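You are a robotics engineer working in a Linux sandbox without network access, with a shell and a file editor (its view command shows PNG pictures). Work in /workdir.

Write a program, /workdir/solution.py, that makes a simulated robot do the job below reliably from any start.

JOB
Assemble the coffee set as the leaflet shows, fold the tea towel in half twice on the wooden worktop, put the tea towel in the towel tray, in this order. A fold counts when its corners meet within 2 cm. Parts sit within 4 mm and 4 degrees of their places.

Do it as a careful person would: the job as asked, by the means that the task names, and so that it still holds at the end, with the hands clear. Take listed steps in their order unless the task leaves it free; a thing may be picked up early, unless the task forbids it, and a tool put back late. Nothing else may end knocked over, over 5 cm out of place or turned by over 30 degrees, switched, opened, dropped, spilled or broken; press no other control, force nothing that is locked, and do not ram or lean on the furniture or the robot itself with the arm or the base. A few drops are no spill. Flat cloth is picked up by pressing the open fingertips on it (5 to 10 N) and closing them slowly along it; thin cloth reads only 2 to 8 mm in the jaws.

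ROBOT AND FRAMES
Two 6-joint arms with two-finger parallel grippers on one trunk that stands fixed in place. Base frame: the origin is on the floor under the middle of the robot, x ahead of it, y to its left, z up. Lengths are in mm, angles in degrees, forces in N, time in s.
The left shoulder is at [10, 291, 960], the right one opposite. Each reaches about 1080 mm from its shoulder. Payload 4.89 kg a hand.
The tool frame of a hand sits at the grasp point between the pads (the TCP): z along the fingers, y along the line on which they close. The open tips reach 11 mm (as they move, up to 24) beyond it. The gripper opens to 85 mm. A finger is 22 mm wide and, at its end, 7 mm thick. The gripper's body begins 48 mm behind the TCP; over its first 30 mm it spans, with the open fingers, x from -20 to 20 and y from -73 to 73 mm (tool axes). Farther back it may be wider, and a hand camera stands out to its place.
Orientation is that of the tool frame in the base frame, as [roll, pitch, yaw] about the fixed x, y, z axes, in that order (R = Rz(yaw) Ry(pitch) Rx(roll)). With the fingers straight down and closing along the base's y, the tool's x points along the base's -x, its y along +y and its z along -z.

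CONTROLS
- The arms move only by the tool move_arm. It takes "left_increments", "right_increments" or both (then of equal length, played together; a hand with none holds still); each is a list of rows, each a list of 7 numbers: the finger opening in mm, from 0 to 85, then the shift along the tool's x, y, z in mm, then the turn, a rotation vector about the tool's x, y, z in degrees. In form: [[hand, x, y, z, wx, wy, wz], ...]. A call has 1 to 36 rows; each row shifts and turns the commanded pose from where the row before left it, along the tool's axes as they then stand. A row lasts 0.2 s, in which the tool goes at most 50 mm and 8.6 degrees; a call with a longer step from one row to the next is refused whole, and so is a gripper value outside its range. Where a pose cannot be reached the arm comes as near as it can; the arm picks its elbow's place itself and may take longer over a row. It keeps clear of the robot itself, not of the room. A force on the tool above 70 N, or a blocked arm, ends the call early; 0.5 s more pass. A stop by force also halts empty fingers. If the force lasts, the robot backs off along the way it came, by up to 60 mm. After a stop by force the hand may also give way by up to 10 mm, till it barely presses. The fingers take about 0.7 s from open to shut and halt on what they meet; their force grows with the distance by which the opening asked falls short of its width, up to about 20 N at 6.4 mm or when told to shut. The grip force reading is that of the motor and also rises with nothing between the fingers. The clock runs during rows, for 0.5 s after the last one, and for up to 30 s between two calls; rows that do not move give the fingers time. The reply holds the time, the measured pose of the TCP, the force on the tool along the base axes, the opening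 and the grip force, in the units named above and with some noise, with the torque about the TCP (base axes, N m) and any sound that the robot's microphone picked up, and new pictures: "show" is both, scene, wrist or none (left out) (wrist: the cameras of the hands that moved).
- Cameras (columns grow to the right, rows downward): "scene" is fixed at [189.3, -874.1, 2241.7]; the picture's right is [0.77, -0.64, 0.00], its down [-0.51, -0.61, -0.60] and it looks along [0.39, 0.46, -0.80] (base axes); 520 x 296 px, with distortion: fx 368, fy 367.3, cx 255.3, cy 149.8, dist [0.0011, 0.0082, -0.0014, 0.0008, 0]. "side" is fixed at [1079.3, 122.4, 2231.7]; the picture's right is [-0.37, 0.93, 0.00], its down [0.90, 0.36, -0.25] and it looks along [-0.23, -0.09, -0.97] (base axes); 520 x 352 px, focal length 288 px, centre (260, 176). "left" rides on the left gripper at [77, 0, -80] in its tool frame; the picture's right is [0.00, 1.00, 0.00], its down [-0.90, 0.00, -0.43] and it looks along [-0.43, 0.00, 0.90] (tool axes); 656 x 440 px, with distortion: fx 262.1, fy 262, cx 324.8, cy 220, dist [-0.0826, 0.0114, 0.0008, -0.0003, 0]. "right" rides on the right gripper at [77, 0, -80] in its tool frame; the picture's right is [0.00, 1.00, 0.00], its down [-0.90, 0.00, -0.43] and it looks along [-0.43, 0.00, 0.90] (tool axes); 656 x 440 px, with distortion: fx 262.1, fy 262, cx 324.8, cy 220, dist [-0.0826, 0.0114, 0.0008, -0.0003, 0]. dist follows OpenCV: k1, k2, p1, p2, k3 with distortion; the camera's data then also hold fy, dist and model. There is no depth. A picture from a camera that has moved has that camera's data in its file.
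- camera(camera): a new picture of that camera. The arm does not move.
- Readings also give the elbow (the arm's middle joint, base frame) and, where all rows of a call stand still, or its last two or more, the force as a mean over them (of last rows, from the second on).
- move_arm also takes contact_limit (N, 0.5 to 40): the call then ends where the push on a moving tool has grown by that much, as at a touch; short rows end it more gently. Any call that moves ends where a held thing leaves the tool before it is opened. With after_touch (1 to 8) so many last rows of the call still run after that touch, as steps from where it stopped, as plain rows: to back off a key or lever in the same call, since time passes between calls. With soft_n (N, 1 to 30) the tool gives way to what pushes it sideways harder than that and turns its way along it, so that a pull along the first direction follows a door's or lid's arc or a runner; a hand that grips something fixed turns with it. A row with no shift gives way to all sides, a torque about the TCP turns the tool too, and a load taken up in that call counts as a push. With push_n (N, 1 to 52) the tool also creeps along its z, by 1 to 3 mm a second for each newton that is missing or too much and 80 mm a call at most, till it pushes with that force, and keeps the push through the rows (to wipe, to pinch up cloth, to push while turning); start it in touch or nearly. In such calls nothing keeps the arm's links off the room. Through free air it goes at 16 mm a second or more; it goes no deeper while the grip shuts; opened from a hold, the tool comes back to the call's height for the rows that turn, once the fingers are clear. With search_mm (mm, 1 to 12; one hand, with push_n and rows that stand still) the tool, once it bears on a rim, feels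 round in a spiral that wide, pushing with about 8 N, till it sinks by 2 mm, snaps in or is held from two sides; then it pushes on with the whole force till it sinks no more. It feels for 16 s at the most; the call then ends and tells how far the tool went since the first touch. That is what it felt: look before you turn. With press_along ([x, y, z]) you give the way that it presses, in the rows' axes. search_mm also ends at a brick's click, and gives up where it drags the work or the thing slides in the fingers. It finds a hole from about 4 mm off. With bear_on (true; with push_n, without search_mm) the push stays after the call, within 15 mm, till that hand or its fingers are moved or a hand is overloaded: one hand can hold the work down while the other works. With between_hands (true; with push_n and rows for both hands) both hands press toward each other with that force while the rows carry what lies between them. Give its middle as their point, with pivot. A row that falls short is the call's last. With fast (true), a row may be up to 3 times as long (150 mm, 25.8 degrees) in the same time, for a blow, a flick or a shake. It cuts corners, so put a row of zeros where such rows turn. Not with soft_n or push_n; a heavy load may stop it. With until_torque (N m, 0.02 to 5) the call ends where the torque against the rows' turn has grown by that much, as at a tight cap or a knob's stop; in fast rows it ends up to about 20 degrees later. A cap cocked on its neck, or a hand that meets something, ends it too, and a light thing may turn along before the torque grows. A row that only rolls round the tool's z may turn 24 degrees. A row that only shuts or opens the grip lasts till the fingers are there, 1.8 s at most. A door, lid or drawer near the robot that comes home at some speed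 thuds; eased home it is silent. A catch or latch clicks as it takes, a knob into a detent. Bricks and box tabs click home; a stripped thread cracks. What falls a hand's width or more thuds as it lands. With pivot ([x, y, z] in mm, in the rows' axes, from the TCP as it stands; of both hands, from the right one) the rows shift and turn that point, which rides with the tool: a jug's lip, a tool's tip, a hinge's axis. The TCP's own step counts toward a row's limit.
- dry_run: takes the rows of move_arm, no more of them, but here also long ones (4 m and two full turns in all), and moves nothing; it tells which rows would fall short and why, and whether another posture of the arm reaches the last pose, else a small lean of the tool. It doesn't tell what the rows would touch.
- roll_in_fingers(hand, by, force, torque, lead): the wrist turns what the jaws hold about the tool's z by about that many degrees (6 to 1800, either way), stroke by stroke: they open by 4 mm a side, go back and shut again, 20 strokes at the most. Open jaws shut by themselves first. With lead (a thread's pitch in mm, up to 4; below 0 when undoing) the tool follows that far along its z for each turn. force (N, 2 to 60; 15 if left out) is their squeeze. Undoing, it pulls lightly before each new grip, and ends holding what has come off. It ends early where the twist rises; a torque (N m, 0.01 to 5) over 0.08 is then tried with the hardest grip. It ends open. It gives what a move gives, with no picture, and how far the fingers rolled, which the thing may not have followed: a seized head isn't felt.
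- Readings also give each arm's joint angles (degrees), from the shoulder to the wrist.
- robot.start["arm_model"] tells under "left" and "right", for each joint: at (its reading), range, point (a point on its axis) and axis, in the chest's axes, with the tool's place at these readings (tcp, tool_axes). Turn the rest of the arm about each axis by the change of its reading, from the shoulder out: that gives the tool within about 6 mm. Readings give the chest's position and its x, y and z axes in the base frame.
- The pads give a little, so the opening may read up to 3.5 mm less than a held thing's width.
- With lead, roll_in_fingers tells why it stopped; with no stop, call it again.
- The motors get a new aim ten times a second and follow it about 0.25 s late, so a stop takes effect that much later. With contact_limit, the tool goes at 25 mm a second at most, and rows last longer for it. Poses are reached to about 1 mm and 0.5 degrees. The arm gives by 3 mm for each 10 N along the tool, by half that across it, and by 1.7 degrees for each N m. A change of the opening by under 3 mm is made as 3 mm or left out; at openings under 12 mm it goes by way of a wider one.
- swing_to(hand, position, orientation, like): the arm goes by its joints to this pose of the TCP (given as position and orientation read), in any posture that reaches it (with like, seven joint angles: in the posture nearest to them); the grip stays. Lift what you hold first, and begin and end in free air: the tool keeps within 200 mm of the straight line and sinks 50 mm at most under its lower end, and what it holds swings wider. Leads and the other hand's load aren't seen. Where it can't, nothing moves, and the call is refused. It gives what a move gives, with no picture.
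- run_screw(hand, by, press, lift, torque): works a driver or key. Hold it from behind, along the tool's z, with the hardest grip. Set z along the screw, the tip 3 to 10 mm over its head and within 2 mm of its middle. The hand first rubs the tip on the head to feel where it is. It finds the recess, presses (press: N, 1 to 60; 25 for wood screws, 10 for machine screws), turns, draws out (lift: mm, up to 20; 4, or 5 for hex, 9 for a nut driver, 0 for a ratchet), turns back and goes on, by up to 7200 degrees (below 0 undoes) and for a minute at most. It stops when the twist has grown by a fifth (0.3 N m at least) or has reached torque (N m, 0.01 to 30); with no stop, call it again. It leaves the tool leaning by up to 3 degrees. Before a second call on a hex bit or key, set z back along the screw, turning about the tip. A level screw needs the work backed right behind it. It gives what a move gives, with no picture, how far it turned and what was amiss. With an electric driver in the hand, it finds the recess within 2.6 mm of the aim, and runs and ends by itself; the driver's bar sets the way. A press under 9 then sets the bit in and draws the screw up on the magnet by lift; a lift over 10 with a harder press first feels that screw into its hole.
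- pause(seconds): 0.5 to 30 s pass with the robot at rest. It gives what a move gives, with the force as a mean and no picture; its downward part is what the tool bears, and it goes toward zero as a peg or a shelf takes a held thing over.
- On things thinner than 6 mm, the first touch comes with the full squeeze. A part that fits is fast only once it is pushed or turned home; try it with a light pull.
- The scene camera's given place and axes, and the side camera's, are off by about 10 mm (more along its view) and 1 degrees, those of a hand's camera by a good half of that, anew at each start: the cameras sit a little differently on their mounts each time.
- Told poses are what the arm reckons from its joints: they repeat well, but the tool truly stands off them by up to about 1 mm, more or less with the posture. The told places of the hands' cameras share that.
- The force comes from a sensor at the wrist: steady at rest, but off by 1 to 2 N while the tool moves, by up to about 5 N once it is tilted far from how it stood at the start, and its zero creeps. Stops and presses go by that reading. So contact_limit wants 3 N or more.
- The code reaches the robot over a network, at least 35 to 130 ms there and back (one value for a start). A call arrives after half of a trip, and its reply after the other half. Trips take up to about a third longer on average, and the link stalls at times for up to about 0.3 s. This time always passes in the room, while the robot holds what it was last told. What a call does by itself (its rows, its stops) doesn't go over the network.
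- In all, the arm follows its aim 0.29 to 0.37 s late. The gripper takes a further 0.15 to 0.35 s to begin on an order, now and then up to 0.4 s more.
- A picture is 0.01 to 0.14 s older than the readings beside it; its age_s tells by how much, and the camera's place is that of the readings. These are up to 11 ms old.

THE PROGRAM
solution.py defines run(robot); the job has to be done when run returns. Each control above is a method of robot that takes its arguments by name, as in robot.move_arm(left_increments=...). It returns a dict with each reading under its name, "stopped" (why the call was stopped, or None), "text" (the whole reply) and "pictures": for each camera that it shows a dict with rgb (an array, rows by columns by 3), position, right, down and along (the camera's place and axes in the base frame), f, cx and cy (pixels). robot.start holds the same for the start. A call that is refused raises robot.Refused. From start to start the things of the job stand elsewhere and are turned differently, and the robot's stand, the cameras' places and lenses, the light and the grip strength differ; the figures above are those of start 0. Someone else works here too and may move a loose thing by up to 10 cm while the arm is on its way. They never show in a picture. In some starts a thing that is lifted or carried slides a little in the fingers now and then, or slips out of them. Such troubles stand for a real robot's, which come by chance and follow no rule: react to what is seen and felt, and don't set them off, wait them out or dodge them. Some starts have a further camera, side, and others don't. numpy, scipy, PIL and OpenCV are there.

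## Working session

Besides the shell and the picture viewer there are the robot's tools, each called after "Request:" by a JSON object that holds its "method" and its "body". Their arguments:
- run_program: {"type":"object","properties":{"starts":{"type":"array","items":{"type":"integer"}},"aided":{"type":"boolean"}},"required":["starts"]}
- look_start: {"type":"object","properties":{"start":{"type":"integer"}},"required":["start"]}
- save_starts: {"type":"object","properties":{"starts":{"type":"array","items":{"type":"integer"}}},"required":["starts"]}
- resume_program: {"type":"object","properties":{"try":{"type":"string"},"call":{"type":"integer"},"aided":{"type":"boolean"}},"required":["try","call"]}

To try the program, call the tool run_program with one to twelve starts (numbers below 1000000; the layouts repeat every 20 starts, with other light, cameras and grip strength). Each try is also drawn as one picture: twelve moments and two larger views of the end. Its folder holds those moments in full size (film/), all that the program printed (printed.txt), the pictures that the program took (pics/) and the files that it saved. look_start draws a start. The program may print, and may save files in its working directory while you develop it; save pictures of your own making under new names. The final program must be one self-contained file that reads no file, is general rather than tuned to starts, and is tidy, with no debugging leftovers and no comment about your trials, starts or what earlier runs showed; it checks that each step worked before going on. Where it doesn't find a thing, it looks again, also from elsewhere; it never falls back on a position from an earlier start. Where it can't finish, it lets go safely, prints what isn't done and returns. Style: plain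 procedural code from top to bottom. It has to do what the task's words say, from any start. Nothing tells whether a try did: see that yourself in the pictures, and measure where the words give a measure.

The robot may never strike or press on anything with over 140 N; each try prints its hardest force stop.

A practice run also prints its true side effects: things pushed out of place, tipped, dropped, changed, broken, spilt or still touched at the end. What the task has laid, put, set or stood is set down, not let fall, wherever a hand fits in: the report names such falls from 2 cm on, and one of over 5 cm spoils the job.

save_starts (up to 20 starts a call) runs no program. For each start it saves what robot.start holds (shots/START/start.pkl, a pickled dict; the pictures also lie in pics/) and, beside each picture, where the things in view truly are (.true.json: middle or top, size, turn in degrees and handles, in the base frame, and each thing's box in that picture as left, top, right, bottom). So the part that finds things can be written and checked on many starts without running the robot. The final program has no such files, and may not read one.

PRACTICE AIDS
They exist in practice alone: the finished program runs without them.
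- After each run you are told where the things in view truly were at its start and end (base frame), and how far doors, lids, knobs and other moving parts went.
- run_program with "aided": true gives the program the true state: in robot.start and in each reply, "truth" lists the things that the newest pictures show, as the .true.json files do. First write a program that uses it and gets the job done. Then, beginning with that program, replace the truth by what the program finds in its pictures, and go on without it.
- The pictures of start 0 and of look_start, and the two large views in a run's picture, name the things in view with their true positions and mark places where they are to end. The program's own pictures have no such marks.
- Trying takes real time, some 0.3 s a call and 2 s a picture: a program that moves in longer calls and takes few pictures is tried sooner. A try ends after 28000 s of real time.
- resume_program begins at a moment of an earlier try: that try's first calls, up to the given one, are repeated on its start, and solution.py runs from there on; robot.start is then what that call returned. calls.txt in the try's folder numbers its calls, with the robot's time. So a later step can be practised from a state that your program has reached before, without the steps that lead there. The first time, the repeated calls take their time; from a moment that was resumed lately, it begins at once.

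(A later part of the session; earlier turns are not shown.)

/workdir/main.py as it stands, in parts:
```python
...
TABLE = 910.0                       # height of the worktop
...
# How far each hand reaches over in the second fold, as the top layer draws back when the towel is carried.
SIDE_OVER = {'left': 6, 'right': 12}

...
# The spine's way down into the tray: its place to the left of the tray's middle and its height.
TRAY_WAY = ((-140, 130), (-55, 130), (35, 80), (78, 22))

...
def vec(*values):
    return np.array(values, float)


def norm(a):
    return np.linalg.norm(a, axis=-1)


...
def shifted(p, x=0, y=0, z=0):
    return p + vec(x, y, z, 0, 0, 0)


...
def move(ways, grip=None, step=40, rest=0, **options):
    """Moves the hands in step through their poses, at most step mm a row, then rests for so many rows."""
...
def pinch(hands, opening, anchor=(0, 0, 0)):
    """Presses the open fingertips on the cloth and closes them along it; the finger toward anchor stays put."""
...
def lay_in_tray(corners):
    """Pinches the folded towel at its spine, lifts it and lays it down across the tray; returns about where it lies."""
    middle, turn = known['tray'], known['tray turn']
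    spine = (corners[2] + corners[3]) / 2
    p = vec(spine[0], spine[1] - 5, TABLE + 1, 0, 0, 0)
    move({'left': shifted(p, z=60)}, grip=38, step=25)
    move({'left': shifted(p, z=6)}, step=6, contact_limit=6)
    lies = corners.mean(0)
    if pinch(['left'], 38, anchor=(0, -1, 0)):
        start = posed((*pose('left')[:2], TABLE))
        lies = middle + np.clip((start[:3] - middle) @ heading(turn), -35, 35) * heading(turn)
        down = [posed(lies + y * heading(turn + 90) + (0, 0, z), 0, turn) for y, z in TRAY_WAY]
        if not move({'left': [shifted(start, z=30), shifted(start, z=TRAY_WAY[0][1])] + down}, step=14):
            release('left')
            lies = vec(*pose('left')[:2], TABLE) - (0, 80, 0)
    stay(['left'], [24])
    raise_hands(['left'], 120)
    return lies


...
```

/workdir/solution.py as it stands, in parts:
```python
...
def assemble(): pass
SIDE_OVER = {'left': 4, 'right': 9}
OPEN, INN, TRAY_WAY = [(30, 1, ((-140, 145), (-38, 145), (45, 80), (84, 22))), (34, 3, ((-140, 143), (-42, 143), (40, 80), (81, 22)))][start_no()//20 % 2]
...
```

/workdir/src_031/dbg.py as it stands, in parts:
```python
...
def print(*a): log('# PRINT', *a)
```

```bash
cd /workdir; cat src/d_set.py; cat fl.sh; cat tmp/tab2.py
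```

```text
# ---------------------------------------------------------------- the coffee set

def seat_of(name):
    return known[PARTS[name]['ring']] + (0, 0, PARTS[name]['seat'])


def find_board(views):
    middle, span = vec(known['edge'] + 220, -290, TABLE), vec(220, 390)
    (big_score, big), (small_score, small) = (spot(views, CIRCLES[ring], middle, span) for ring in RINGS)
    found = big_score > 0.35 and small_score > 0.35 and abs(norm(big - small) - RING_SPACING) < 4
    if found:
        known.update(zip(RINGS, (big, small)))
    return found


def find_part(views, name):
    """Looks for an upright part on the worktop and on the board."""
    middle, span = vec(known['edge'] + 220, -290, TABLE), vec(220, 390)
    fits = [spot(views, CIRCLES[name], middle, span)]
    if RINGS[0] in known:
        fits.append(spot(views, CIRCLES[name], (known[RINGS[0]] + known[RINGS[1]]) / 2 + (0, 0, 8), 80))
    score, foot = max(fits, key=lambda fit: fit[0])
    found = score > 0.7 * PARTS[name]['sure']
    if found:
        known[name] = foot
    return found


def first_look():
    """Calibrates the cameras and finds the worktop's bounds, the board and the parts."""
    views = []
    for aside in (0, 40, -40):
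        views = views[-10:] + survey(HANDS, aside)
        if calibrate(views):
            known['edge'] = find_front_edge(views)
            if all([find_part(views, name) for name in PARTS] + [find_board(views), find_tray(views)]):
                known['leaflet'] = find_leaflet(views)
                known['towel'] = outline(views, (known['edge'] + 5, -400), (known['leaflet'] - 10, known['tray'][1]), TABLE).mean(0)
                move({'left': vec(*PARKED['left'])})
                return
    raise RuntimeError('the board, the six parts and the tray were not all found')


def look_again(loose):
    """Surveys the board and the loose parts anew; the first of these has to be found."""
    for aside in (0, 40):
        views = survey(['right'], aside)
        find_board(views)
        if [find_part(views, name) for name in loose][0]:
            return
    raise RuntimeError(f'the {loose[0]} was not found')


def follow(v, loose):
    """Updates the loose parts that a view shows, also where they have been moved; returns their names."""
    shown = []
    for name in loose:
        for span in (8, 115):
            score, foot = spot([v], CIRCLES[name], known[name], span)
            if score > PARTS[name]['sure']:
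                known[name] = foot
                shown.append(name)
                break
    return shown


def grip_pose(name, foot, tilt, spin):
    """The pose in which the fingers hold a part that stands at this foot."""
    part = PARTS[name]
    p = posed(foot, tilt, spin)
    lean = np.sin(np.radians(abs(tilt)))
    over = part['hold'] + (11 * lean if name in ('filter saucer', 'filter lid') else 0)
    return shifted(p, *(vec(0, 0, over) - axes(p)[:, 2] * finger_end(part['width'])))


def plan_grip(name):
    """The tilt, and the spins for picking and for seating, that keep the hand clear and within reach."""
    part = PARTS[name]
    tilts, spins = np.arange(-16, 25, 2), np.arange(-170, 171, 10)
    under = [thing for thing in obstacles(name) if norm(vec(*thing[:2]) - seat_of(name)[:2]) < 10]
    beside = [thing for thing in obstacles(name) if thing not in under]
    rise = part['height'] - part['hold'] + 30
    merits = []
    for foot, opening, things in ((known[name], part['opening'], obstacles(name)), (seat_of(name), part['width'] + 12, beside)):
        poses = np.array([grip_pose(name, foot, tilt, spin) for tilt in tilts for spin in spins])
        beyond = np.maximum(stretch('right', shifted(poses, z=max(rise, 70))), stretch('right', poses)) - REACH
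        wrist = np.degrees(np.arctan2(foot[1] + 420, foot[0] - 60)) - 10 - poses[:, 5]
        beyond = np.maximum(beyond, np.abs(wrist) - 166)
        merit = np.minimum(clearance(poses, hull(opening), things), 16) - np.abs(poses[:, 5]) / 40 - 2 * np.maximum(beyond, 0)
        merits.append(merit.reshape(len(tilts), -1))
    k = (merits[0].max(1) + merits[1].max(1) - 0.4 * np.abs(tilts)).argmax()
    return tilts[k], spins[merits[0][k].argmax()], spins[merits[1][k].argmax()]


def hover_over(p, height):
    """A pose about so high over p that is clear of everything and within reach."""
    p = shifted(p, z=height)
    for _ in range(60):
        p[2] = max(p[2], lowest(p[None], hull(85), obstacles(), 24, 24)[0])
        if stretch('right', p) < REACH:
            break
        p[:2] += 4 * (vec(60, -420) - p[:2]) / norm(vec(60, -420) - p[:2])
    return p


def pick(name, loose):
    """Looks at a part from above and grips it; returns the tilt and the spin for seating it, or None."""
    part = PARTS[name]
    for _ in range(3):
        planned = {other: known[other] for other in loose}
        tilt, spin, seat_spin = plan_grip(name)
        hover = hover_over(grip_pose(name, known[name], tilt, spin), part['height'] - part['hold'] + 50)
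        travel(hover, hull(85), obstacles(), grip=85, rest=2, show='wrist')
        if name not in follow(view('right'), loose):
            return None
        if all(norm(known[other] - planned[other]) < 8 for other in loose):
            break
    p = grip_pose(name, known[name], tilt, spin)
    above = shifted(p, z=part['height'] - part['hold'] + 8)
    if not travel(above, hull(part['opening']), obstacles(name), margin=8, grip=part['opening'], step=25, rest=1):
        return None
    if move({'right': p}, step=10, contact_limit=5):
        stay(['right'], [max(part['width'] - 8, 0)])
        if holding(name):
            return tilt, seat_spin
    let_go(part['opening'], above[2] - pose('right')[2])
    return None


def holding(name):
    return -3.5 < width('right') - PARTS[name]['width'] < 2


def let_go(opening, rise):
    stay(['right'], [min(opening, 85)])
    move({'right': shifted(pose('right'), z=rise)}, step=12)


def board_in_place(name, load):
    """Whether the ring or the saucer that shows past the held part is still where it was."""
    v = view('right')
    outline = project(v, spread(pose('right')[None], load)[0])
    cv2.fillConvexPoly(v['free'], cv2.convexHull(np.int32(outline)), 0)
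    mark = 'filter saucer' if name in ('filter chamber', 'filter press', 'filter lid') else PARTS[name]['ring']
    score, foot = spot([v], CIRCLES[mark][:1], known[mark], 8, least=0.2)
    return score > 0.45 and norm(foot - known[mark]) < 4.5


def set_down(name, foot, tilt, spin, held, load):
    """Carries the held part over a foot; returns the pose that sets it there, or None if it has slipped out."""
    p = posed(foot, tilt, spin)
    p = shifted(p, *-axes(p) @ held)
    arrived = travel(p, np.vstack([hull(PARTS[name]['width']), load]), obstacles(name), margin=19, step=22, rest=2, show='wrist')
    require(arrived or not holding(name), f'the {name} could not be carried to its place')
    return p if holding(name) else None


def touch_down(p, lift):
    """Raises the held part by lift and lowers it over p till it touches; returns how far above p it does."""
    if lift:
        raised = shifted(pose('right'), z=lift)
        move({'right': [raised, np.r_[p[:2], raised[2], p[3:]]]}, step=7)
    move({'right': shifted(p, z=-6)}, step=4, contact_limit=4)
    return pose('right')[2] - p[2]


def lower(p, rim):
    """Lowers the held part on to its seat; where it bears as high as a rim, taps round for the lowest place."""
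    places, heights = [p], [touch_down(p, 0)]
    for angle in (0, 180, 60, 240, 120, 300):
        if heights[-1] < rim or np.ptp(heights) > 3:
            break
        places.append(shifted(p, *1.8 * heading(p[5] + angle)))
        heights.append(touch_down(places[-1], 7))
    for _ in range(3):
        if pose('right')[2] - p[2] > min(heights) + 1.5:
            touch_down(places[np.argmin(heights)], 7)


def put(name, tilt, spin):
    """Seats the held part, or puts it back if the board has been moved; tells whether it is seen in its place."""
    part = PARTS[name]
    start, source = pose('right'), known[name]
    R = axes(start)
    held = (source - start[:3]) @ R * (1, 0, 1)
    load = held + np.array([part['radius'] * heading(a) + (0, 0, z) for a in range(0, 360, 30) for z in (0, part['height'])]) @ R
    target = seat_of(name)
    p = set_down(name, target, tilt, spin, held, load)
    if p is not None and not board_in_place(name, load):
        target = source
        p = set_down(name, target, tilt, start[5], held, load)
    if p is None:
        now.update(now['robot'].pause(seconds=1.5))
        return False
    lower(p, 30 if name == 'filter press' else 2.3)
    known[name] = target
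    clear = part['height'] - part['hold'] + 6
    if name == 'filter press':
        let_go(part['width'] + 4, clear)
        move({'right': shifted(pose('right'), z=20)}, grip=4, step=12)
    else:
        let_go(part['width'] + 12, clear)
    travel(hover_over(pose('right'), 30), hull(85), obstacles(), step=25)
    stay(['right'], [85, 85], show='wrist')
    return target is not source and is_seated([view('right')], name)


def is_seated(views, name):
    score, foot = spot(views, PRESS_KNOB if name == 'filter press' else CIRCLES[name], seat_of(name), 12)
    if score > 0.4:
        known[name] = foot
    return score > 0.4 and norm(foot - seat_of(name)) < 4.5


def assemble():
    for k, name in enumerate(PARTS):
        loose = list(PARTS)[k:]
        for attempt in range(6):
            if attempt:
                look_again(loose)
            grip = pick(name, loose)
            if grip is not None and put(name, *grip):
                break
        else:
            raise RuntimeError(f'the {name} could not be seated')


#!/bin/sh
# summary of a full run
date; for d in runs/$1_*; do echo == $d; awk '/touch_down/{t=t" "$5} /is_seated/{a=a" |"t; if($0!~/-> True/)a=a" NOTSEATED"; if($NF!=0)a=a" TILT"$NF; t=""} /look_again/{a=a" RELOOK"} /set_down.*None/{a=a" SLIP"} END{print "   seat",a}' $d/log.txt; sed -n '/see_towel/,$p' $d/log.txt | grep -v -E "carry -> True|fold_.* -> True|over$|play take_hems.* True|play   *True|is_in_tray -> True|see_tray" | sed 's/cpu [0-9.]* //; s/-> ([^T]*TRUE//; s/stopped in row \([0-9]*\).*got/row \1/' | tail -n +2 | cut -c1-${2:-170}; grep -E "PRINT|crash" $d/log.txt | head -1; done
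import re,glob,sys,numpy as np
NV=int(sys.argv[1])
rows=[]
for run in sys.argv[2:]:
  for f in sorted(glob.glob(f'runs/{run}_start*/log.txt')):
    L=open(f).read(); no=int(re.search(r'start(\d+)',f).group(1))
    num=lambda s:[int(x) for x in re.findall(r'(?<![c\d])[-+]?\d+',re.sub(r'c\d(-c\d)?','',s))]
    st=[num(s) for s in re.findall(r'see_stack -> .*TRUE (.*)',L)]
    if len(st)<3: print(no,'incomplete',re.findall('PRINT.*',L)); continue
    ty=float(re.search(r"see_tray -> None cpu \S+ \('\[\s*\S+\s+(\S+)",L).group(1))
    w=re.findall(r'pinch \[left\] \d+ -> \w+ cpu \S+ \[([\d.]+)',L)
    g=lambda s:' '.join('(%+3d,%+3d)'%(s[k],s[k+1]) for k in (3,6,9))+' M%2d'%s[-1]
    rows.append((no//20%NV,no,'w',w[-1],g(st[1]),'|',g(st[-1]),'| d2 %+d d3 (%+d,%+d)'%(st[-1][7]-st[1][7],st[-1][9]-st[1][9],st[-1][10]-st[1][10]),'c0y %+d top %d>%d n%d'%(st[-1][1]-ty,st[1][-2],st[-1][-2],len(st)),*re.findall('PRINT.*',L)))
for r in sorted(rows): print(*r)
```

```bash
cd /workdir; cp -r src src_bak_1410
python3 - <<'E'
import re
p='src/a_head.py'; s=open(p).read()
s=s.replace("SIDE_OVER = {'left': 6, 'right': 12}","SIDE_OVER = {'left': 4, 'right': 9}")
s=s.replace("TRAY_WAY = ((-140, 130), (-55, 130), (35, 80), (78, 22))","TRAY_WAY = ((-140, 143), (-40, 143), (30, 80), (64, 22))")
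open(p,'w').write(s)
p='src/e_towel.py'; s=open(p).read()
s=s.replace("p = vec(spine[0], spine[1] - 5, TABLE + 1, 0, 0, 0)","p = vec(spine[0], spine[1] - 9, TABLE + 1, 0, 0, 0)")
s=s.replace("move({'left': shifted(p, z=60)}, grip=38, step=25)","move({'left': shifted(p, z=60)}, grip=46, step=25)")
s=s.replace("if pinch(['left'], 38, anchor=(0, -1, 0)):","if pinch(['left'], 46, anchor=(0, -1, 0)):")
open(p,'w').write(s)
E
diff -r src src_bak_1410; ./mk.sh; cmp main.py solution.py
```

```text
diff -r src/a_head.py src_bak_1410/a_head.py
43c43
< SIDE_OVER = {'left': 4, 'right': 9}
---
> SIDE_OVER = {'left': 6, 'right': 12}
49c49
< TRAY_WAY = ((-140, 143), (-40, 143), (30, 80), (64, 22))
---
> TRAY_WAY = ((-140, 130), (-55, 130), (35, 80), (78, 22))
diff -r src/e_towel.py src_bak_1410/e_towel.py
251,252c251,252
<     p = vec(spine[0], spine[1] - 9, TABLE + 1, 0, 0, 0)
<     move({'left': shifted(p, z=60)}, grip=46, step=25)
---
>     p = vec(spine[0], spine[1] - 5, TABLE + 1, 0, 0, 0)
>     move({'left': shifted(p, z=60)}, grip=38, step=25)
255c255
<     if pinch(['left'], 46, anchor=(0, -1, 0)):
---
>     if pinch(['left'], 38, anchor=(0, -1, 0)):
990 main.py
```

Request:
{"method": "run_program", "body": {"starts": [1100,1101,1105,1108,1109,1110,1111,1112,1113,1115,1117,1119]}}

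```text
start 1100: the program ran to its end; ended at 323 s after 127 calls; force stops 0; side effects: none; picture: runs/053_start1100/film.png
truly, at the start (base frame, mm): serving board middle [790.0, -372.0, 916.0], turned -84.0 degrees; tasting glass middle [705.0, -215.0, 945.0], turned 51.0 degrees; filter saucer middle [912.0, -424.0, 919.0], turned -157.0 degrees; filter chamber middle [664.0, -522.0, 936.0], turned 176.0 degrees; filter press middle [765.0, -549.0, 930.0], turned -149.0 degrees; filter lid middle [666.0, -414.0, 923.0], turned 2.0 degrees; milk pot middle [814.0, -162.0, 932.0], turned -63.0 degrees; tea towel middle [883.0, 91.0, 911.0], its own corners [[720.0, -110.0, 911.0], [1021.0, -120.0, 911.0], [1039.0, 283.0, 911.0], [738.0, 292.0, 911.0]], 100% lying open; wooden worktop top [890.0, -9.0, 910.0], turned -90.0 degrees; towel tray top [823.0, 460.0, 914.0], turned -91.0 degrees
truly, at the end (base frame, mm): serving board middle [790.0, -372.0, 916.0], turned -84.0 degrees; tasting glass middle [787.0, -339.0, 953.0], turned 50.0 degrees; filter saucer middle [787.0, -339.0, 991.0], turned -157.0 degrees; filter chamber middle [787.0, -339.0, 1015.0], turned 176.0 degrees; filter press middle [787.0, -340.0, 1013.0], turned -150.0 degrees; filter lid middle [786.0, -339.0, 1049.0], turned 2.0 degrees; milk pot middle [795.0, -417.0, 940.0], turned 7.0 degrees; tea towel middle [792.0, 456.0, 919.0], its own corners [[724.0, 362.0, 915.0], [727.0, 369.0, 925.0], [720.0, 350.0, 922.0], [720.0, 360.0, 932.0]], 27% lying open; wooden worktop top [890.0, -9.0, 910.0], turned -90.0 degrees; towel tray top [823.0, 460.0, 914.0], turned -91.0 degrees
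truly, parts that move: top sink unit drawer slides from 0 (shut) to 475 (open) mm: 0 at the start, 0 to 0 on the way, 0 at the end; second sink unit drawer slides from 0 (shut) to 475 (open) mm: 0 at the start, 0 to 0 on the way, 0 at the end; third sink unit drawer slides from 0 (shut) to 475 (open) mm: 0 at the start, 0 to 0 on the way, 0 at the end; tap spout turns from 0 (shut) to 60 (open) degrees: 0 at the start, 0 to 0 on the way, 0 at the end

start 1101: the program ran to its end; ended at 339 s after 143 calls; force stops 0; side effects: none; picture: runs/053_start1101/film.png
truly, at the start (base frame, mm): serving board middle [823.0, -336.0, 916.0], turned -90.0 degrees; tasting glass middle [685.0, -167.0, 945.0], turned 176.0 degrees; filter saucer middle [814.0, -481.0, 919.0], turned 101.0 degrees; filter chamber middle [874.0, -136.0, 936.0], turned -98.0 degrees; filter press middle [677.0, -425.0, 931.0], turned 18.0 degrees; filter lid middle [600.0, -231.0, 923.0], turned 169.0 degrees; milk pot middle [695.0, -351.0, 932.0], turned -22.0 degrees; tea towel middle [806.0, 114.0, 911.0], its own corners [[650.0, -93.0, 911.0], [952.0, -92.0, 911.0], [955.0, 311.0, 911.0], [654.0, 310.0, 911.0]], 100% lying open; wooden worktop top [890.0, 41.0, 910.0], turned -90.0 degrees; towel tray top [769.0, 494.0, 914.0], turned -91.0 degrees
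truly, at the end (base frame, mm): serving board middle [821.0, -335.0, 916.0], turned -89.0 degrees; tasting glass middle [822.0, -300.0, 953.0], turned 168.0 degrees; filter saucer middle [823.0, -301.0, 991.0], turned 63.0 degrees; filter chamber middle [824.0, -301.0, 1015.0], turned -94.0 degrees; filter press middle [824.0, -301.0, 1013.0], turned 17.0 degrees; filter lid middle [823.0, -301.0, 1049.0], turned 169.0 degrees; milk pot middle [823.0, -380.0, 940.0], turned 54.0 degrees; tea towel middle [748.0, 488.0, 919.0], its own corners [[682.0, 384.0, 915.0], [678.0, 396.0, 923.0], [670.0, 393.0, 921.0], [672.0, 399.0, 929.0]], 27% lying open; wooden worktop top [890.0, 41.0, 910.0], turned -90.0 degrees; towel tray top [769.0, 494.0, 914.0], turned -91.0 degrees; towel tray middle [769.0, 494.0, 925.0], turned -91.0 degrees
truly, parts that move: top sink unit drawer slides from 0 (shut) to 475 (open) mm: 0 at the start, 0 to 0 on the way, 0 at the end; second sink unit drawer slides from 0 (shut) to 475 (open) mm: 0 at the start, 0 to 0 on the way, 0 at the end; third sink unit drawer slides from 0 (shut) to 475 (open) mm: 0 at the start, 0 to 0 on the way, 0 at the end

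start 1105: the program ran to its end; ended at 294 s after 117 calls; force stops 0; side effects: none; picture: runs/053_start1105/film.png
truly, at the start (base frame, mm): serving board middle [729.0, -168.0, 916.0], turned 91.0 degrees; tasting glass middle [831.0, -256.0, 945.0], turned -168.0 degrees; filter saucer middle [742.0, -406.0, 919.0], turned 61.0 degrees; filter chamber middle [880.0, -356.0, 936.0], turned 9.0 degrees; filter press middle [879.0, -472.0, 930.0], turned 14.0 degrees; filter lid middle [631.0, -369.0, 923.0], turned -136.0 degrees; milk pot middle [641.0, -143.0, 932.0], turned 74.0 degrees; tea towel middle [870.0, 151.0, 911.0], its own corners [[712.0, -54.0, 911.0], [1013.0, -57.0, 911.0], [1022.0, 346.0, 911.0], [721.0, 348.0, 911.0]], 100% lying open; wooden worktop top [890.0, 41.0, 910.0], turned -90.0 degrees; towel tray top [758.0, 507.0, 914.0], turned -96.0 degrees
truly, at the end (base frame, mm): serving board middle [729.0, -168.0, 916.0], turned 91.0 degrees; tasting glass middle [730.0, -200.0, 953.0], turned -169.0 degrees; filter saucer middle [729.0, -200.0, 991.0], turned 60.0 degrees; filter chamber middle [729.0, -200.0, 1015.0], turned 6.0 degrees; filter press middle [730.0, -200.0, 1013.0], turned 15.0 degrees; filter lid middle [730.0, -200.0, 1049.0], turned -137.0 degrees; milk pot middle [728.0, -121.0, 940.0], turned -15.0 degrees; tea towel middle [747.0, 504.0, 919.0], its own corners [[676.0, 405.0, 915.0], [676.0, 410.0, 925.0], [668.0, 411.0, 925.0], [676.0, 412.0, 931.0]], 26% lying open; wooden worktop top [890.0, 41.0, 910.0], turned -90.0 degrees; towel tray top [758.0, 507.0, 914.0], turned -96.0 degrees; towel tray middle [758.0, 507.0, 925.0], turned -96.0 degrees
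truly, parts that move: top sink unit drawer slides from 0 (shut) to 475 (open) mm: 0 at the start, 0 to 0 on the way, 0 at the end; second sink unit drawer slides from 0 (shut) to 475 (open) mm: 0 at the start, 0 to 0 on the way, 0 at the end

start 1108: the program ran to its end; ended at 296 s after 123 calls; force stops 0; side effects: none; picture: runs/053_start1108/film.png
truly, at the start (base frame, mm): serving board middle [720.0, -336.0, 916.0], turned -104.0 degrees; tasting glass middle [823.0, -106.0, 945.0], turned -80.0 degrees; filter saucer middle [891.0, -313.0, 919.0], turned 146.0 degrees; filter chamber middle [715.0, -121.0, 936.0], turned -63.0 degrees; filter press middle [844.0, -462.0, 930.0], turned 3.0 degrees; filter lid middle [711.0, -478.0, 924.0], turned -116.0 degrees; milk pot middle [610.0, -330.0, 932.0], turned 122.0 degrees; tea towel middle [866.0, 135.0, 911.0], its own corners [[708.0, -71.0, 911.0], [1009.0, -71.0, 915.0], [1017.0, 331.0, 911.0], [716.0, 332.0, 911.0]], 100% lying open; wooden worktop top [890.0, 41.0, 910.0], turned -90.0 degrees; towel tray top [751.0, 505.0, 914.0], turned -90.0 degrees
truly, at the end (base frame, mm): serving board middle [720.0, -336.0, 916.0], turned -104.0 degrees; tasting glass middle [728.0, -305.0, 953.0], turned -80.0 degrees; filter saucer middle [728.0, -306.0, 991.0], turned 146.0 degrees; filter chamber middle [728.0, -305.0, 1015.0], turned -63.0 degrees; filter press middle [729.0, -305.0, 1013.0], turned 3.0 degrees; filter lid middle [728.0, -305.0, 1049.0], turned -120.0 degrees; milk pot middle [708.0, -382.0, 940.0], turned -178.0 degrees; tea towel middle [728.0, 506.0, 919.0], its own corners [[659.0, 417.0, 915.0], [657.0, 422.0, 924.0], [656.0, 396.0, 915.0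], [658.0, 404.0, 926.0]], 28% lying open; wooden worktop top [890.0, 41.0, 910.0], turned -90.0 degrees; towel tray top [751.0, 505.0, 914.0], turned -90.0 degrees; towel tray middle [751.0, 505.0, 925.0], turned -90.0 degrees
truly, parts that move: top sink unit drawer slides from 0 (shut) to 475 (open) mm: 0 at the start, 0 to 0 on the way, 0 at the end; second sink unit drawer slides from 0 (shut) to 475 (open) mm: 0 at the start, 0 to 0 on the way, 0 at the end; third sink unit drawer slides from 0 (shut) to 475 (open) mm: 0 at the start, 0 to 0 on the way, 0 at the end

start 1109: the program ran to its end; ended at 296 s after 117 calls; force stops 0; side effects: none; picture: runs/053_start1109/film.png
truly, at the start (base frame, mm): serving board middle [855.0, -398.0, 916.0], turned 175.0 degrees; tasting glass middle [760.0, -509.0, 945.0], turned -176.0 degrees; filter saucer middle [895.0, -539.0, 919.0], turned -87.0 degrees; filter chamber middle [901.0, -257.0, 936.0], turned 9.0 degrees; filter press middle [717.0, -391.0, 930.0], turned 162.0 degrees; filter lid middle [714.0, -83.0, 923.0], turned -3.0 degrees; milk pot middle [715.0, -301.0, 932.0], turned 67.0 degrees; tea towel middle [920.0, 101.0, 911.0], its own corners [[762.0, -104.0, 911.0], [1063.0, -107.0, 911.0], [1072.0, 296.0, 911.0], [771.0, 298.0, 911.0]], 100% lying open; wooden worktop top [940.0, -9.0, 910.0], turned -90.0 degrees; towel tray top [811.0, 447.0, 914.0], turned -91.0 degrees
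truly, at the end (base frame, mm): serving board middle [855.0, -398.0, 916.0], turned 175.0 degrees; tasting glass middle [888.0, -402.0, 953.0], turned 169.0 degrees; filter saucer middle [889.0, -402.0, 991.0], turned -87.0 degrees; filter chamber middle [888.0, -402.0, 1015.0], turned 11.0 degrees; filter press middle [887.0, -401.0, 1013.0], turned 165.0 degrees; filter lid middle [887.0, -402.0, 1049.0], turned -2.0 degrees; milk pot middle [809.0, -395.0, 940.0], turned 76.0 degrees; tea towel middle [794.0, 444.0, 919.0], its own corners [[731.0, 349.0, 915.0], [726.0, 354.0, 922.0], [720.0, 335.0, 918.0], [725.0, 346.0, 928.0]], 28% lying open; wooden worktop top [940.0, -9.0, 910.0], turned -90.0 degrees; towel tray top [811.0, 447.0, 914.0], turned -91.0 degrees; towel tray middle [811.0, 447.0, 925.0], turned -91.0 degrees
truly, parts that move: top sink unit drawer slides from 0 (shut) to 475 (open) mm: 0 at the start, 0 to 0 on the way, 0 at the end; second sink unit drawer slides from 0 (shut) to 475 (open) mm: 0 at the start, 0 to 0 on the way, 0 at the end

start 1110: the program ran to its end; ended at 313 s after 121 calls; force stops 0; side effects: none; picture: runs/053_start1110/film.png
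truly, at the start (base frame, mm): serving board middle [695.0, -313.0, 916.0], turned -161.0 degrees; tasting glass middle [918.0, -99.0, 945.0], turned 82.0 degrees; filter saucer middle [846.0, -463.0, 919.0], turned 39.0 degrees; filter chamber middle [758.0, -105.0, 936.0], turned 95.0 degrees; filter press middle [634.0, -61.0, 930.0], turned -71.0 degrees; filter lid middle [658.0, -443.0, 923.0], turned 42.0 degrees; milk pot middle [921.0, -305.0, 932.0], turned 145.0 degrees; tea towel middle [870.0, 151.0, 911.0], its own corners [[712.0, -54.0, 911.0], [1013.0, -57.0, 911.0], [1022.0, 346.0, 911.0], [721.0, 348.0, 911.0]], 100% lying open; wooden worktop top [890.0, 41.0, 910.0], turned -90.0 degrees; towel tray top [801.0, 493.0, 914.0], turned -91.0 degrees
truly, at the end (base frame, mm): serving board middle [695.0, -312.0, 916.0], turned -161.0 degrees; tasting glass middle [727.0, -302.0, 953.0], turned 82.0 degrees; filter saucer middle [728.0, -301.0, 991.0], turned 39.0 degrees; filter chamber middle [729.0, -301.0, 1015.0], turned 95.0 degrees; filter press middle [729.0, -301.0, 1013.0], turned -71.0 degrees; filter lid middle [729.0, -300.0, 1049.0], turned 41.0 degrees; milk pot middle [650.0, -327.0, 940.0], turned 145.0 degrees; tea towel middle [771.0, 487.0, 919.0], its own corners [[702.0, 389.0, 915.0], [710.0, 398.0, 926.0], [704.0, 379.0, 925.0], [704.0, 391.0, 934.0]], 26% lying open; wooden worktop top [890.0, 41.0, 910.0], turned -90.0 degrees; towel tray top [801.0, 493.0, 914.0], turned -91.0 degrees; towel tray middle [801.0, 493.0, 925.0], turned -91.0 degrees
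truly, parts that move: top sink unit drawer slides from 0 (shut) to 475 (open) mm: 0 at the start, 0 to 0 on the way, 0 at the end; second sink unit drawer slides from 0 (shut) to 475 (open) mm: 0 at the start, 0 to 0 on the way, 0 at the end; third sink unit drawer slides from 0 (shut) to 475 (open) mm: 0 at the start, 0 to 0 on the way, 0 at the end

start 1111: the program ran to its end; ended at 304 s after 119 calls; force stops 0; side effects: none; picture: runs/053_start1111/film.png
truly, at the start (base frame, mm): serving board middle [774.0, -339.0, 916.0], turned 169.0 degrees; tasting glass middle [921.0, -200.0, 945.0], turned 66.0 degrees; filter saucer middle [703.0, -496.0, 919.0], turned -11.0 degrees; filter chamber middle [835.0, -170.0, 936.0], turned -16.0 degrees; filter press middle [745.0, -215.0, 931.0], turned 178.0 degrees; filter lid middle [911.0, -497.0, 923.0], turned -114.0 degrees; milk pot middle [920.0, -386.0, 932.0], turned 10.0 degrees; tea towel middle [920.0, 101.0, 911.0], its own corners [[762.0, -104.0, 911.0], [1063.0, -107.0, 911.0], [1072.0, 296.0, 911.0], [771.0, 298.0, 911.0]], 100% lying open; wooden worktop top [940.0, -9.0, 910.0], turned -90.0 degrees; towel tray top [885.0, 462.0, 914.0], turned -90.0 degrees
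truly, at the end (base frame, mm): serving board middle [774.0, -339.0, 916.0], turned 169.0 degrees; tasting glass middle [807.0, -346.0, 953.0], turned 67.0 degrees; filter saucer middle [807.0, -346.0, 991.0], turned -11.0 degrees; filter chamber middle [807.0, -345.0, 1015.0], turned -16.0 degrees; filter press middle [807.0, -345.0, 1013.0], turned 178.0 degrees; filter lid middle [807.0, -346.0, 1049.0], turned -114.0 degrees; milk pot middle [730.0, -331.0, 940.0], turned -30.0 degrees; tea towel middle [857.0, 459.0, 919.0], its own corners [[792.0, 356.0, 915.0], [791.0, 364.0, 925.0], [786.0, 355.0, 925.0], [792.0, 365.0, 931.0]], 27% lying open; wooden worktop top [940.0, -9.0, 910.0], turned -90.0 degrees; towel tray top [885.0, 462.0, 914.0], turned -90.0 degrees
truly, parts that move: top sink unit drawer slides from 0 (shut) to 475 (open) mm: 0 at the start, 0 to 0 on the way, 0 at the end; second sink unit drawer slides from 0 (shut) to 475 (open) mm: 0 at the start, 0 to 0 on the way, 0 at the end; tap lever turns from 0 (shut) to 40 (open) degrees: 0 at the start, 0 to 0 on the way, 0 at the end; tap spout turns from 0 (shut) to 60 (open) degrees: 0 at the start, 0 to 0 on the way, 0 at the end

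start 1112: the program ran to its end; ended at 295 s after 119 calls; force stops 0; side effects: none; picture: runs/053_start1112/film.png
truly, at the start (base frame, mm): serving board middle [812.0, -280.0, 916.0], turned 22.0 degrees; tasting glass middle [778.0, -41.0, 945.0], turned 89.0 degrees; filter saucer middle [865.0, -449.0, 919.0], turned -113.0 degrees; filter chamber middle [740.0, -156.0, 936.0], turned -129.0 degrees; filter press middle [654.0, -181.0, 930.0], turned 64.0 degrees; filter lid middle [668.0, -410.0, 923.0], turned -143.0 degrees; milk pot middle [867.0, -163.0, 932.0], turned -107.0 degrees; tea towel middle [870.0, 201.0, 911.0], its own corners [[712.0, -4.0, 911.0], [1013.0, -7.0, 911.0], [1022.0, 396.0, 911.0], [721.0, 398.0, 911.0]], 100% lying open; wooden worktop top [890.0, 91.0, 910.0], turned -90.0 degrees; towel tray top [817.0, 559.0, 914.0], turned -90.0 degrees
truly, at the end (base frame, mm): serving board middle [812.0, -280.0, 916.0], turned 22.0 degrees; tasting glass middle [781.0, -292.0, 953.0], turned 90.0 degrees; filter saucer middle [780.0, -292.0, 991.0], turned -113.0 degrees; filter chamber middle [779.0, -292.0, 1015.0], turned -128.0 degrees; filter press middle [780.0, -292.0, 1013.0], turned 65.0 degrees; filter lid middle [778.0, -292.0, 1049.0], turned -143.0 degrees; milk pot middle [854.0, -262.0, 940.0], turned 122.0 degrees; tea towel middle [791.0, 556.0, 919.0], its own corners [[715.0, 469.0, 915.0], [719.0, 472.0, 925.0], [711.0, 452.0, 921.0], [714.0, 463.0, 932.0]], 28% lying open; wooden worktop top [890.0, 91.0, 910.0], turned -90.0 degrees; towel tray top [817.0, 559.0, 914.0], turned -90.0 degrees
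truly, parts that move: top sink unit drawer slides from 0 (shut) to 475 (open) mm: 0 at the start, 0 to 0 on the way, 0 at the end; second sink unit drawer slides from 0 (shut) to 475 (open) mm: 0 at the start, 0 to 0 on the way, 0 at the end; third sink unit drawer slides from 0 (shut) to 475 (open) mm: 0 at the start, 0 to 0 on the way, 0 at the end; tap lever turns from 0 (shut) to 40 (open) degrees: 0 at the start, 0 to 0 on the way, 0 at the end; tap spout turns from 0 (shut) to 60 (open) degrees: 0 at the start, 0 to 0 on the way, 0 at the end

start 1113: the program ran to its end; ended at 314 s after 127 calls; force stops 0; side effects: none; picture: runs/053_start1113/film.png
truly, at the start (base frame, mm): serving board middle [799.0, -251.0, 916.0], turned -87.0 degrees; tasting glass middle [903.0, -361.0, 945.0], turned 119.0 degrees; filter saucer middle [790.0, -469.0, 919.0], turned 114.0 degrees; filter chamber middle [778.0, -105.0, 936.0], turned 106.0 degrees; filter press middle [686.0, -384.0, 931.0], turned -167.0 degrees; filter lid middle [679.0, -490.0, 924.0], turned -160.0 degrees; milk pot middle [647.0, -221.0, 932.0], turned 127.0 degrees; tea towel middle [870.0, 151.0, 911.0], its own corners [[712.0, -54.0, 911.0], [1013.0, -57.0, 911.0], [1022.0, 346.0, 911.0], [721.0, 348.0, 911.0]], 100% lying open; wooden worktop top [890.0, 41.0, 910.0], turned -90.0 degrees; towel tray top [814.0, 500.0, 914.0], turned -87.0 degrees
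truly, at the end (base frame, mm): serving board middle [799.0, -251.0, 916.0], turned -87.0 degrees; tasting glass middle [797.0, -218.0, 953.0], turned 120.0 degrees; filter saucer middle [798.0, -217.0, 991.0], turned 114.0 degrees; filter chamber middle [798.0, -218.0, 1015.0], turned 152.0 degrees; filter press middle [798.0, -218.0, 1013.0], turned -167.0 degrees; filter lid middle [797.0, -217.0, 1049.0], turned -160.0 degrees; milk pot middle [803.0, -297.0, 940.0], turned -165.0 degrees; tea towel middle [801.0, 494.0, 920.0], its own corners [[748.0, 379.0, 916.0], [749.0, 394.0, 926.0], [745.0, 385.0, 927.0], [743.0, 397.0, 934.0]], 26% lying open; wooden worktop top [890.0, 41.0, 910.0], turned -90.0 degrees; towel tray top [814.0, 500.0, 914.0], turned -87.0 degrees; towel tray middle [814.0, 500.0, 925.0], turned -87.0 degrees
truly, parts that move: top sink unit drawer slides from 0 (shut) to 475 (open) mm: 0 at the start, 0 to 0 on the way, 0 at the end; second sink unit drawer slides from 0 (shut) to 475 (open) mm: 0 at the start, 0 to 0 on the way, 0 at the end; third sink unit drawer slides from 0 (shut) to 475 (open) mm: 0 at the start, 0 to 0 on the way, 0 at the end

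start 1115: the program ran to its end; ended at 315 s after 123 calls; force stops 0; side effects: none; picture: runs/053_start1115/film.png
truly, at the start (base frame, mm): serving board middle [884.0, -240.0, 916.0], turned 105.0 degrees; tasting glass middle [661.0, -336.0, 945.0], turned 40.0 degrees; filter saucer middle [879.0, -547.0, 919.0], turned -64.0 degrees; filter chamber middle [902.0, -427.0, 936.0], turned -100.0 degrees; filter press middle [779.0, -416.0, 930.0], turned -161.0 degrees; filter lid middle [757.0, -214.0, 923.0], turned 54.0 degrees; milk pot middle [671.0, -425.0, 932.0], turned 17.0 degrees; tea towel middle [870.0, 101.0, 911.0], its own corners [[712.0, -104.0, 911.0], [1013.0, -107.0, 911.0], [1022.0, 296.0, 911.0], [721.0, 298.0, 911.0]], 100% lying open; wooden worktop top [890.0, -9.0, 910.0], turned -90.0 degrees; towel tray top [777.0, 450.0, 914.0], turned -93.0 degrees
truly, at the end (base frame, mm): serving board middle [885.0, -239.0, 916.0], turned 105.0 degrees; tasting glass middle [893.0, -270.0, 953.0], turned 39.0 degrees; filter saucer middle [894.0, -271.0, 991.0], turned -64.0 degrees; filter chamber middle [893.0, -272.0, 1015.0], turned -100.0 degrees; filter press middle [894.0, -272.0, 1013.0], turned -165.0 degrees; filter lid middle [893.0, -272.0, 1049.0], turned 54.0 degrees; milk pot middle [871.0, -195.0, 940.0], turned -43.0 degrees; tea towel middle [746.0, 451.0, 919.0], its own corners [[671.0, 354.0, 915.0], [677.0, 357.0, 926.0], [670.0, 354.0, 926.0], [676.0, 365.0, 933.0]], 26% lying open; wooden worktop top [890.0, -9.0, 910.0], turned -90.0 degrees; towel tray top [777.0, 450.0, 914.0], turned -93.0 degrees; towel tray middle [777.0, 450.0, 925.0], turned -93.0 degrees
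truly, parts that move: top sink unit drawer slides from 0 (shut) to 475 (open) mm: 0 at the start, 0 to 0 on the way, 0 at the end; second sink unit drawer slides from 0 (shut) to 475 (open) mm: 0 at the start, 0 to 0 on the way, 0 at the end; third sink unit drawer slides from 0 (shut) to 475 (open) mm: 0 at the start, 0 to 0 on the way, 0 at the end

start 1117: the program ran to its end; ended at 301 s after 120 calls; force stops 0; side effects: none; picture: runs/053_start1117/film.png
truly, at the start (base frame, mm): serving board middle [713.0, -225.0, 916.0], turned 112.0 degrees; tasting glass middle [886.0, -93.0, 945.0], turned -61.0 degrees; filter saucer middle [901.0, -411.0, 919.0], turned 68.0 degrees; filter chamber middle [842.0, -212.0, 936.0], turned -152.0 degrees; filter press middle [685.0, -405.0, 931.0], turned 130.0 degrees; filter lid middle [778.0, -366.0, 923.0], turned -103.0 degrees; milk pot middle [779.0, -64.0, 932.0], turned -175.0 degrees; tea towel middle [874.0, 191.0, 911.0], its own corners [[723.0, -19.0, 911.0], [1024.0, -11.0, 911.0], [1019.0, 391.0, 911.0], [717.0, 384.0, 911.0]], 100% lying open; wooden worktop top [890.0, 91.0, 910.0], turned -90.0 degrees; towel tray top [765.0, 560.0, 914.0], turned -92.0 degrees
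truly, at the end (base frame, mm): serving board middle [713.0, -225.0, 916.0], turned 112.0 degrees; tasting glass middle [726.0, -255.0, 953.0], turned -61.0 degrees; filter saucer middle [725.0, -256.0, 991.0], turned 69.0 degrees; filter chamber middle [725.0, -256.0, 1015.0], turned -152.0 degrees; filter press middle [725.0, -256.0, 1013.0], turned 130.0 degrees; filter lid middle [725.0, -256.0, 1049.0], turned -103.0 degrees; milk pot middle [695.0, -181.0, 940.0], turned 135.0 degrees; tea towel middle [749.0, 552.0, 919.0], its own corners [[688.0, 443.0, 915.0], [688.0, 455.0, 926.0], [682.0, 449.0, 925.0], [678.0, 461.0, 934.0]], 27% lying open; wooden worktop top [890.0, 91.0, 910.0], turned -90.0 degrees; towel tray top [765.0, 560.0, 914.0], turned -92.0 degrees; towel tray middle [765.0, 560.0, 925.0], turned -92.0 degrees
truly, parts that move: top sink unit drawer slides from 0 (shut) to 475 (open) mm: 0 at the start, 0 to 0 on the way, 0 at the end; second sink unit drawer slides from 0 (shut) to 475 (open) mm: 0 at the start, 0 to 0 on the way, 0 at the end; third sink unit drawer slides from 0 (shut) to 475 (open) mm: 0 at the start, 0 to 0 on the way, 0 at the end

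start 1119: the program ran to its end; ended at 335 s after 127 calls; force stops 0; side effects: none; picture: runs/053_start1119/film.png
truly, at the start (base frame, mm): serving board middle [785.0, -225.0, 916.0], turned -90.0 degrees; tasting glass middle [671.0, -168.0, 945.0], turned 29.0 degrees; filter saucer middle [747.0, -374.0, 919.0], turned 93.0 degrees; filter chamber middle [635.0, -273.0, 936.0], turned 112.0 degrees; filter press middle [911.0, -156.0, 930.0], turned 97.0 degrees; filter lid middle [894.0, -321.0, 923.0], turned -162.0 degrees; milk pot middle [837.0, -81.0, 932.0], turned -76.0 degrees; tea towel middle [910.0, 237.0, 911.0], its own corners [[749.0, 34.0, 911.0], [1050.0, 28.0, 911.0], [1064.0, 430.0, 911.0], [763.0, 437.0, 911.0]], 100% lying open; wooden worktop top [890.0, 141.0, 910.0], turned -90.0 degrees; towel tray top [797.0, 598.0, 914.0], turned -93.0 degrees
truly, at the end (base frame, mm): serving board middle [785.0, -225.0, 916.0], turned -90.0 degrees; tasting glass middle [785.0, -192.0, 953.0], turned 30.0 degrees; filter saucer middle [784.0, -192.0, 991.0], turned 73.0 degrees; filter chamber middle [784.0, -191.0, 1015.0], turned 112.0 degrees; filter press middle [785.0, -190.0, 1013.0], turned 126.0 degrees; filter lid middle [784.0, -191.0, 1049.0], turned -163.0 degrees; milk pot middle [784.0, -271.0, 940.0], turned -15.0 degrees; tea towel middle [773.0, 598.0, 918.0], its own corners [[694.0, 504.0, 915.0], [696.0, 509.0, 926.0], [689.0, 507.0, 926.0], [693.0, 518.0, 932.0]], 27% lying open; wooden worktop top [890.0, 141.0, 910.0], turned -90.0 degrees; towel tray top [797.0, 598.0, 914.0], turned -93.0 degrees
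truly, parts that move: second sink unit drawer slides from 0 (shut) to 475 (open) mm: 0 at the start, 0 to 0 on the way, 0 at the end; top sink unit drawer slides from 0 (shut) to 475 (open) mm: 0 at the start, 0 to 0 on the way, 0 at the end; third sink unit drawer slides from 0 (shut) to 475 (open) mm: 0 at the start, 0 to 0 on the way, 0 at the end
```

```bash
cd /workdir; cat > tmp/gap.py <<'E'
import sys,re,numpy as np,itertools
for line in sys.stdin:
    if not line.strip(): continue
    no,rest=line.split(None,1); c=np.array(eval(rest))
    d=c[1:,:2]-c[0,:2]
    m=max(np.linalg.norm(a[:2]-b[:2]) for a,b in itertools.combinations(c,2))
    print(no,' '.join('(%+3d,%+3d)'%tuple(x) for x in d),'c3-c2 %+d'%(c[3,1]-c[2,1]),'max %.1f'%m)
E
python3 tmp/gap.py <<'E'
1100 [[724.0, 362.0, 915.0], [727.0, 369.0, 925.0], [720.0, 350.0, 922.0], [720.0, 360.0, 932.0]]
1101 [[682.0, 384.0, 915.0], [678.0, 396.0, 923.0], [670.0, 393.0, 921.0], [672.0, 399.0, 929.0]]
1105 [[676.0, 405.0, 915.0], [676.0, 410.0, 925.0], [668.0, 411.0, 925.0], [676.0, 412.0, 931.0]]
1108 [[659.0, 417.0, 915.0], [657.0, 422.0, 924.0], [656.0, 396.0, 915.0], [658.0, 404.0, 926.0]]
1109 [[731.0, 349.0, 915.0], [726.0, 354.0, 922.0], [720.0, 335.0, 918.0], [725.0, 346.0, 928.0]]
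1110 [[702.0, 389.0, 915.0], [710.0, 398.0, 926.0], [704.0, 379.0, 925.0], [704.0, 391.0, 934.0]]
1111 [[792.0, 356.0, 915.0], [791.0, 364.0, 925.0], [786.0, 355.0, 925.0], [792.0, 365.0, 931.0]]
1112 [[715.0, 469.0, 915.0], [719.0, 472.0, 925.0], [711.0, 452.0, 921.0], [714.0, 463.0, 932.0]]
1113 [[748.0, 379.0, 916.0], [749.0, 394.0, 926.0], [745.0, 385.0, 927.0], [743.0, 397.0, 934.0]]
1115 [[671.0, 354.0, 915.0], [677.0, 357.0, 926.0], [670.0, 354.0, 926.0], [676.0, 365.0, 933.0]]
1117 [[688.0, 443.0, 915.0], [688.0, 455.0, 926.0], [682.0, 449.0, 925.0], [678.0, 461.0, 934.0]]
1119 [[694.0, 504.0, 915.0], [696.0, 509.0, 926.0], [689.0, 507.0, 926.0], [693.0, 518.0, 932.0]]
E
cat runs/053_*/printed.txt; ls runs | cut -c1-3 | uniq -c | tail -16; for r in 044 045 046 047 051 052; do echo "# $r"; python3 tmp/tab2.py 1 $r; done
```

```text
1100 ( +3, +7) ( -4,-12) ( -4, -2) c3-c2 +10 max 20.2
1101 ( -4,+12) (-12, +9) (-10,+15) c3-c2 +6 max 18.0
1105 ( +0, +5) ( -8, +6) ( +0, +7) c3-c2 +1 max 10.0
1108 ( -2, +5) ( -3,-21) ( -1,-13) c3-c2 +8 max 26.0
1109 ( -5, +5) (-11,-14) ( -6, -3) c3-c2 +11 max 19.9
1110 ( +8, +9) ( +2,-10) ( +2, +2) c3-c2 +12 max 19.9
1111 ( -1, +8) ( -6, -1) ( +0, +9) c3-c2 +10 max 11.7
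1112 ( +4, +3) ( -4,-17) ( -1, -6) c3-c2 +11 max 21.5
1113 ( +1,+15) ( -3, +6) ( -5,+18) c3-c2 +12 max 18.7
1115 ( +6, +3) ( -1, +0) ( +5,+11) c3-c2 +11 max 12.5
1117 ( +0,+12) ( -6, +6) (-10,+18) c3-c2 +12 max 20.6
1119 ( +2, +5) ( -5, +3) ( -1,+14) c3-c2 +11 max 14.0
     12 038
     12 039
      9 040
     12 041
      1 042
      1 043
      1 044
      1 045
      1 046
      1 047
     12 048
     12 049
      1 050
      8 051
     12 052
     12 053
# 044
846 incomplete []
# 045
846 incomplete []
# 046
846 incomplete []
# 047
846 incomplete []
# 051
440 incomplete []
460 incomplete []
0 360 w 3.5 ( +6, +3) ( +6, -8) (+10, -1) M11 | ( +6,+12) ( +3, +3) ( +5,+11) M13 | d2 +11 d3 (-5,+12) c0y -100 top 20>33 n3
0 380 w 7.7 ( +6, +5) (+16,-18) (+11, -9) M25 | ( +7,+15) (+19,-10) (+12, +5) M28 | d2 +8 d3 (+1,+14) c0y -103 top 21>30 n3
0 386 w 4.5 ( +2, +2) ( +1, -7) ( +8, -5) M 9 | ( -1,+16) ( +1, -2) ( +3, +7) M18 | d2 +5 d3 (-5,+12) c0y -102 top 20>31 n3
0 400 w 7.6 ( +5, +3) ( -6,+15) ( +7,+14) M16 | ( +5,+12) ( -5,+24) ( +7,+24) M25 | d2 +9 d3 (+0,+10) c0y -119 top 22>29 n3
0 406 w 3.2 ( -1, +3) ( -9, +2) ( -9, +7) M11 | ( +1, +9) ( -9, +4) (-13,+16) M21 | d2 +2 d3 (-4,+9) c0y -113 top 20>29 n3
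0 420 w 7.6 ( +0, +4) (+12, -3) (+17, +3) M17 | ( +2, +4) (+11, +0) ( +9,+15) M17 | d2 +3 d3 (-8,+12) c0y -112 top 27>31 n3
# 052
0 480 w 4.3 ( +4, +3) ( +1,-10) ( +7, -7) M13 | ( +8, +5) ( +5,-10) ( +6, +0) M15 | d2 +0 d3 (-1,+7) c0y -96 top 20>23 n3
0 482 w 2.7 ( -3, +3) ( -2,-12) ( +4,-11) M16 | ( -5, +4) ( +2,-28) ( +0,-17) M33 | d2 -16 d3 (-4,-6) c0y -93 top 21>23 n3
0 486 w 5.9 (+10, +1) (+19,-12) (+22, -8) M23 | (+11, +2) (+21,-11) (+15, +9) M24 | d2 +1 d3 (-7,+17) c0y -103 top 20>27 n3
0 500 w 6.9 ( -2, +5) ( -6, -2) ( -2, +2) M 8 | ( -2, +5) ( -5, +2) ( -4,+13) M14 | d2 +4 d3 (-2,+11) c0y -99 top 22>26 n3
0 502 w 4.8 ( +4, +2) ( +0, +2) ( +4, +7) M 8 | ( +4, +4) ( +3, +6) ( +3,+18) M18 | d2 +4 d3 (-1,+11) c0y -108 top 19>25 n3
0 506 w 6.1 ( +6, +4) ( +0, +0) ( +5, +4) M 7 | ( +3, +5) ( -2, +4) ( -4,+17) M17 | d2 +4 d3 (-9,+13) c0y -101 top 21>23 n3
0 520 w 6.0 ( +0, +4) ( -6, +0) ( +1, +5) M 9 | ( +0, +6) ( -7, +3) ( -2,+16) M16 | d2 +3 d3 (-3,+11) c0y -108 top 21>26 n3
0 522 w 4.8 ( +2, +5) ( -3, +0) ( +6, +2) M 9 | ( +2, +5) ( -2, +3) ( +4, +9) M10 | d2 +3 d3 (-2,+7) c0y -103 top 20>27 n3
0 526 w 4.8 ( -1, +5) ( -7,-11) ( -2, -1) M17 | ( +1, +4) ( -3,-11) ( +0, +4) M16 | d2 +0 d3 (+2,+5) c0y -97 top 21>25 n3
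0 940 w 6.8 ( +5, +3) ( -5, +2) ( +0, +4) M10 | ( +4, +3) ( -5, +6) ( -4,+14) M15 | d2 +4 d3 (-4,+10) c0y -98 top 20>22 n3
0 942 w 5.5 ( +6, +5) ( +1, +4) ( +5, +8) M 9 | ( +9, +9) ( +4, +8) ( +0,+20) M20 | d2 +4 d3 (-5,+12) c0y -113 top 21>24 n3
0 946 w 6.8 ( +5, +4) ( +0, +1) ( +6, +2) M 6 | ( +3, +6) ( +3, -2) ( +4, +5) M 8 | d2 -3 d3 (-2,+3) c0y -99 top 20>24 n3
```

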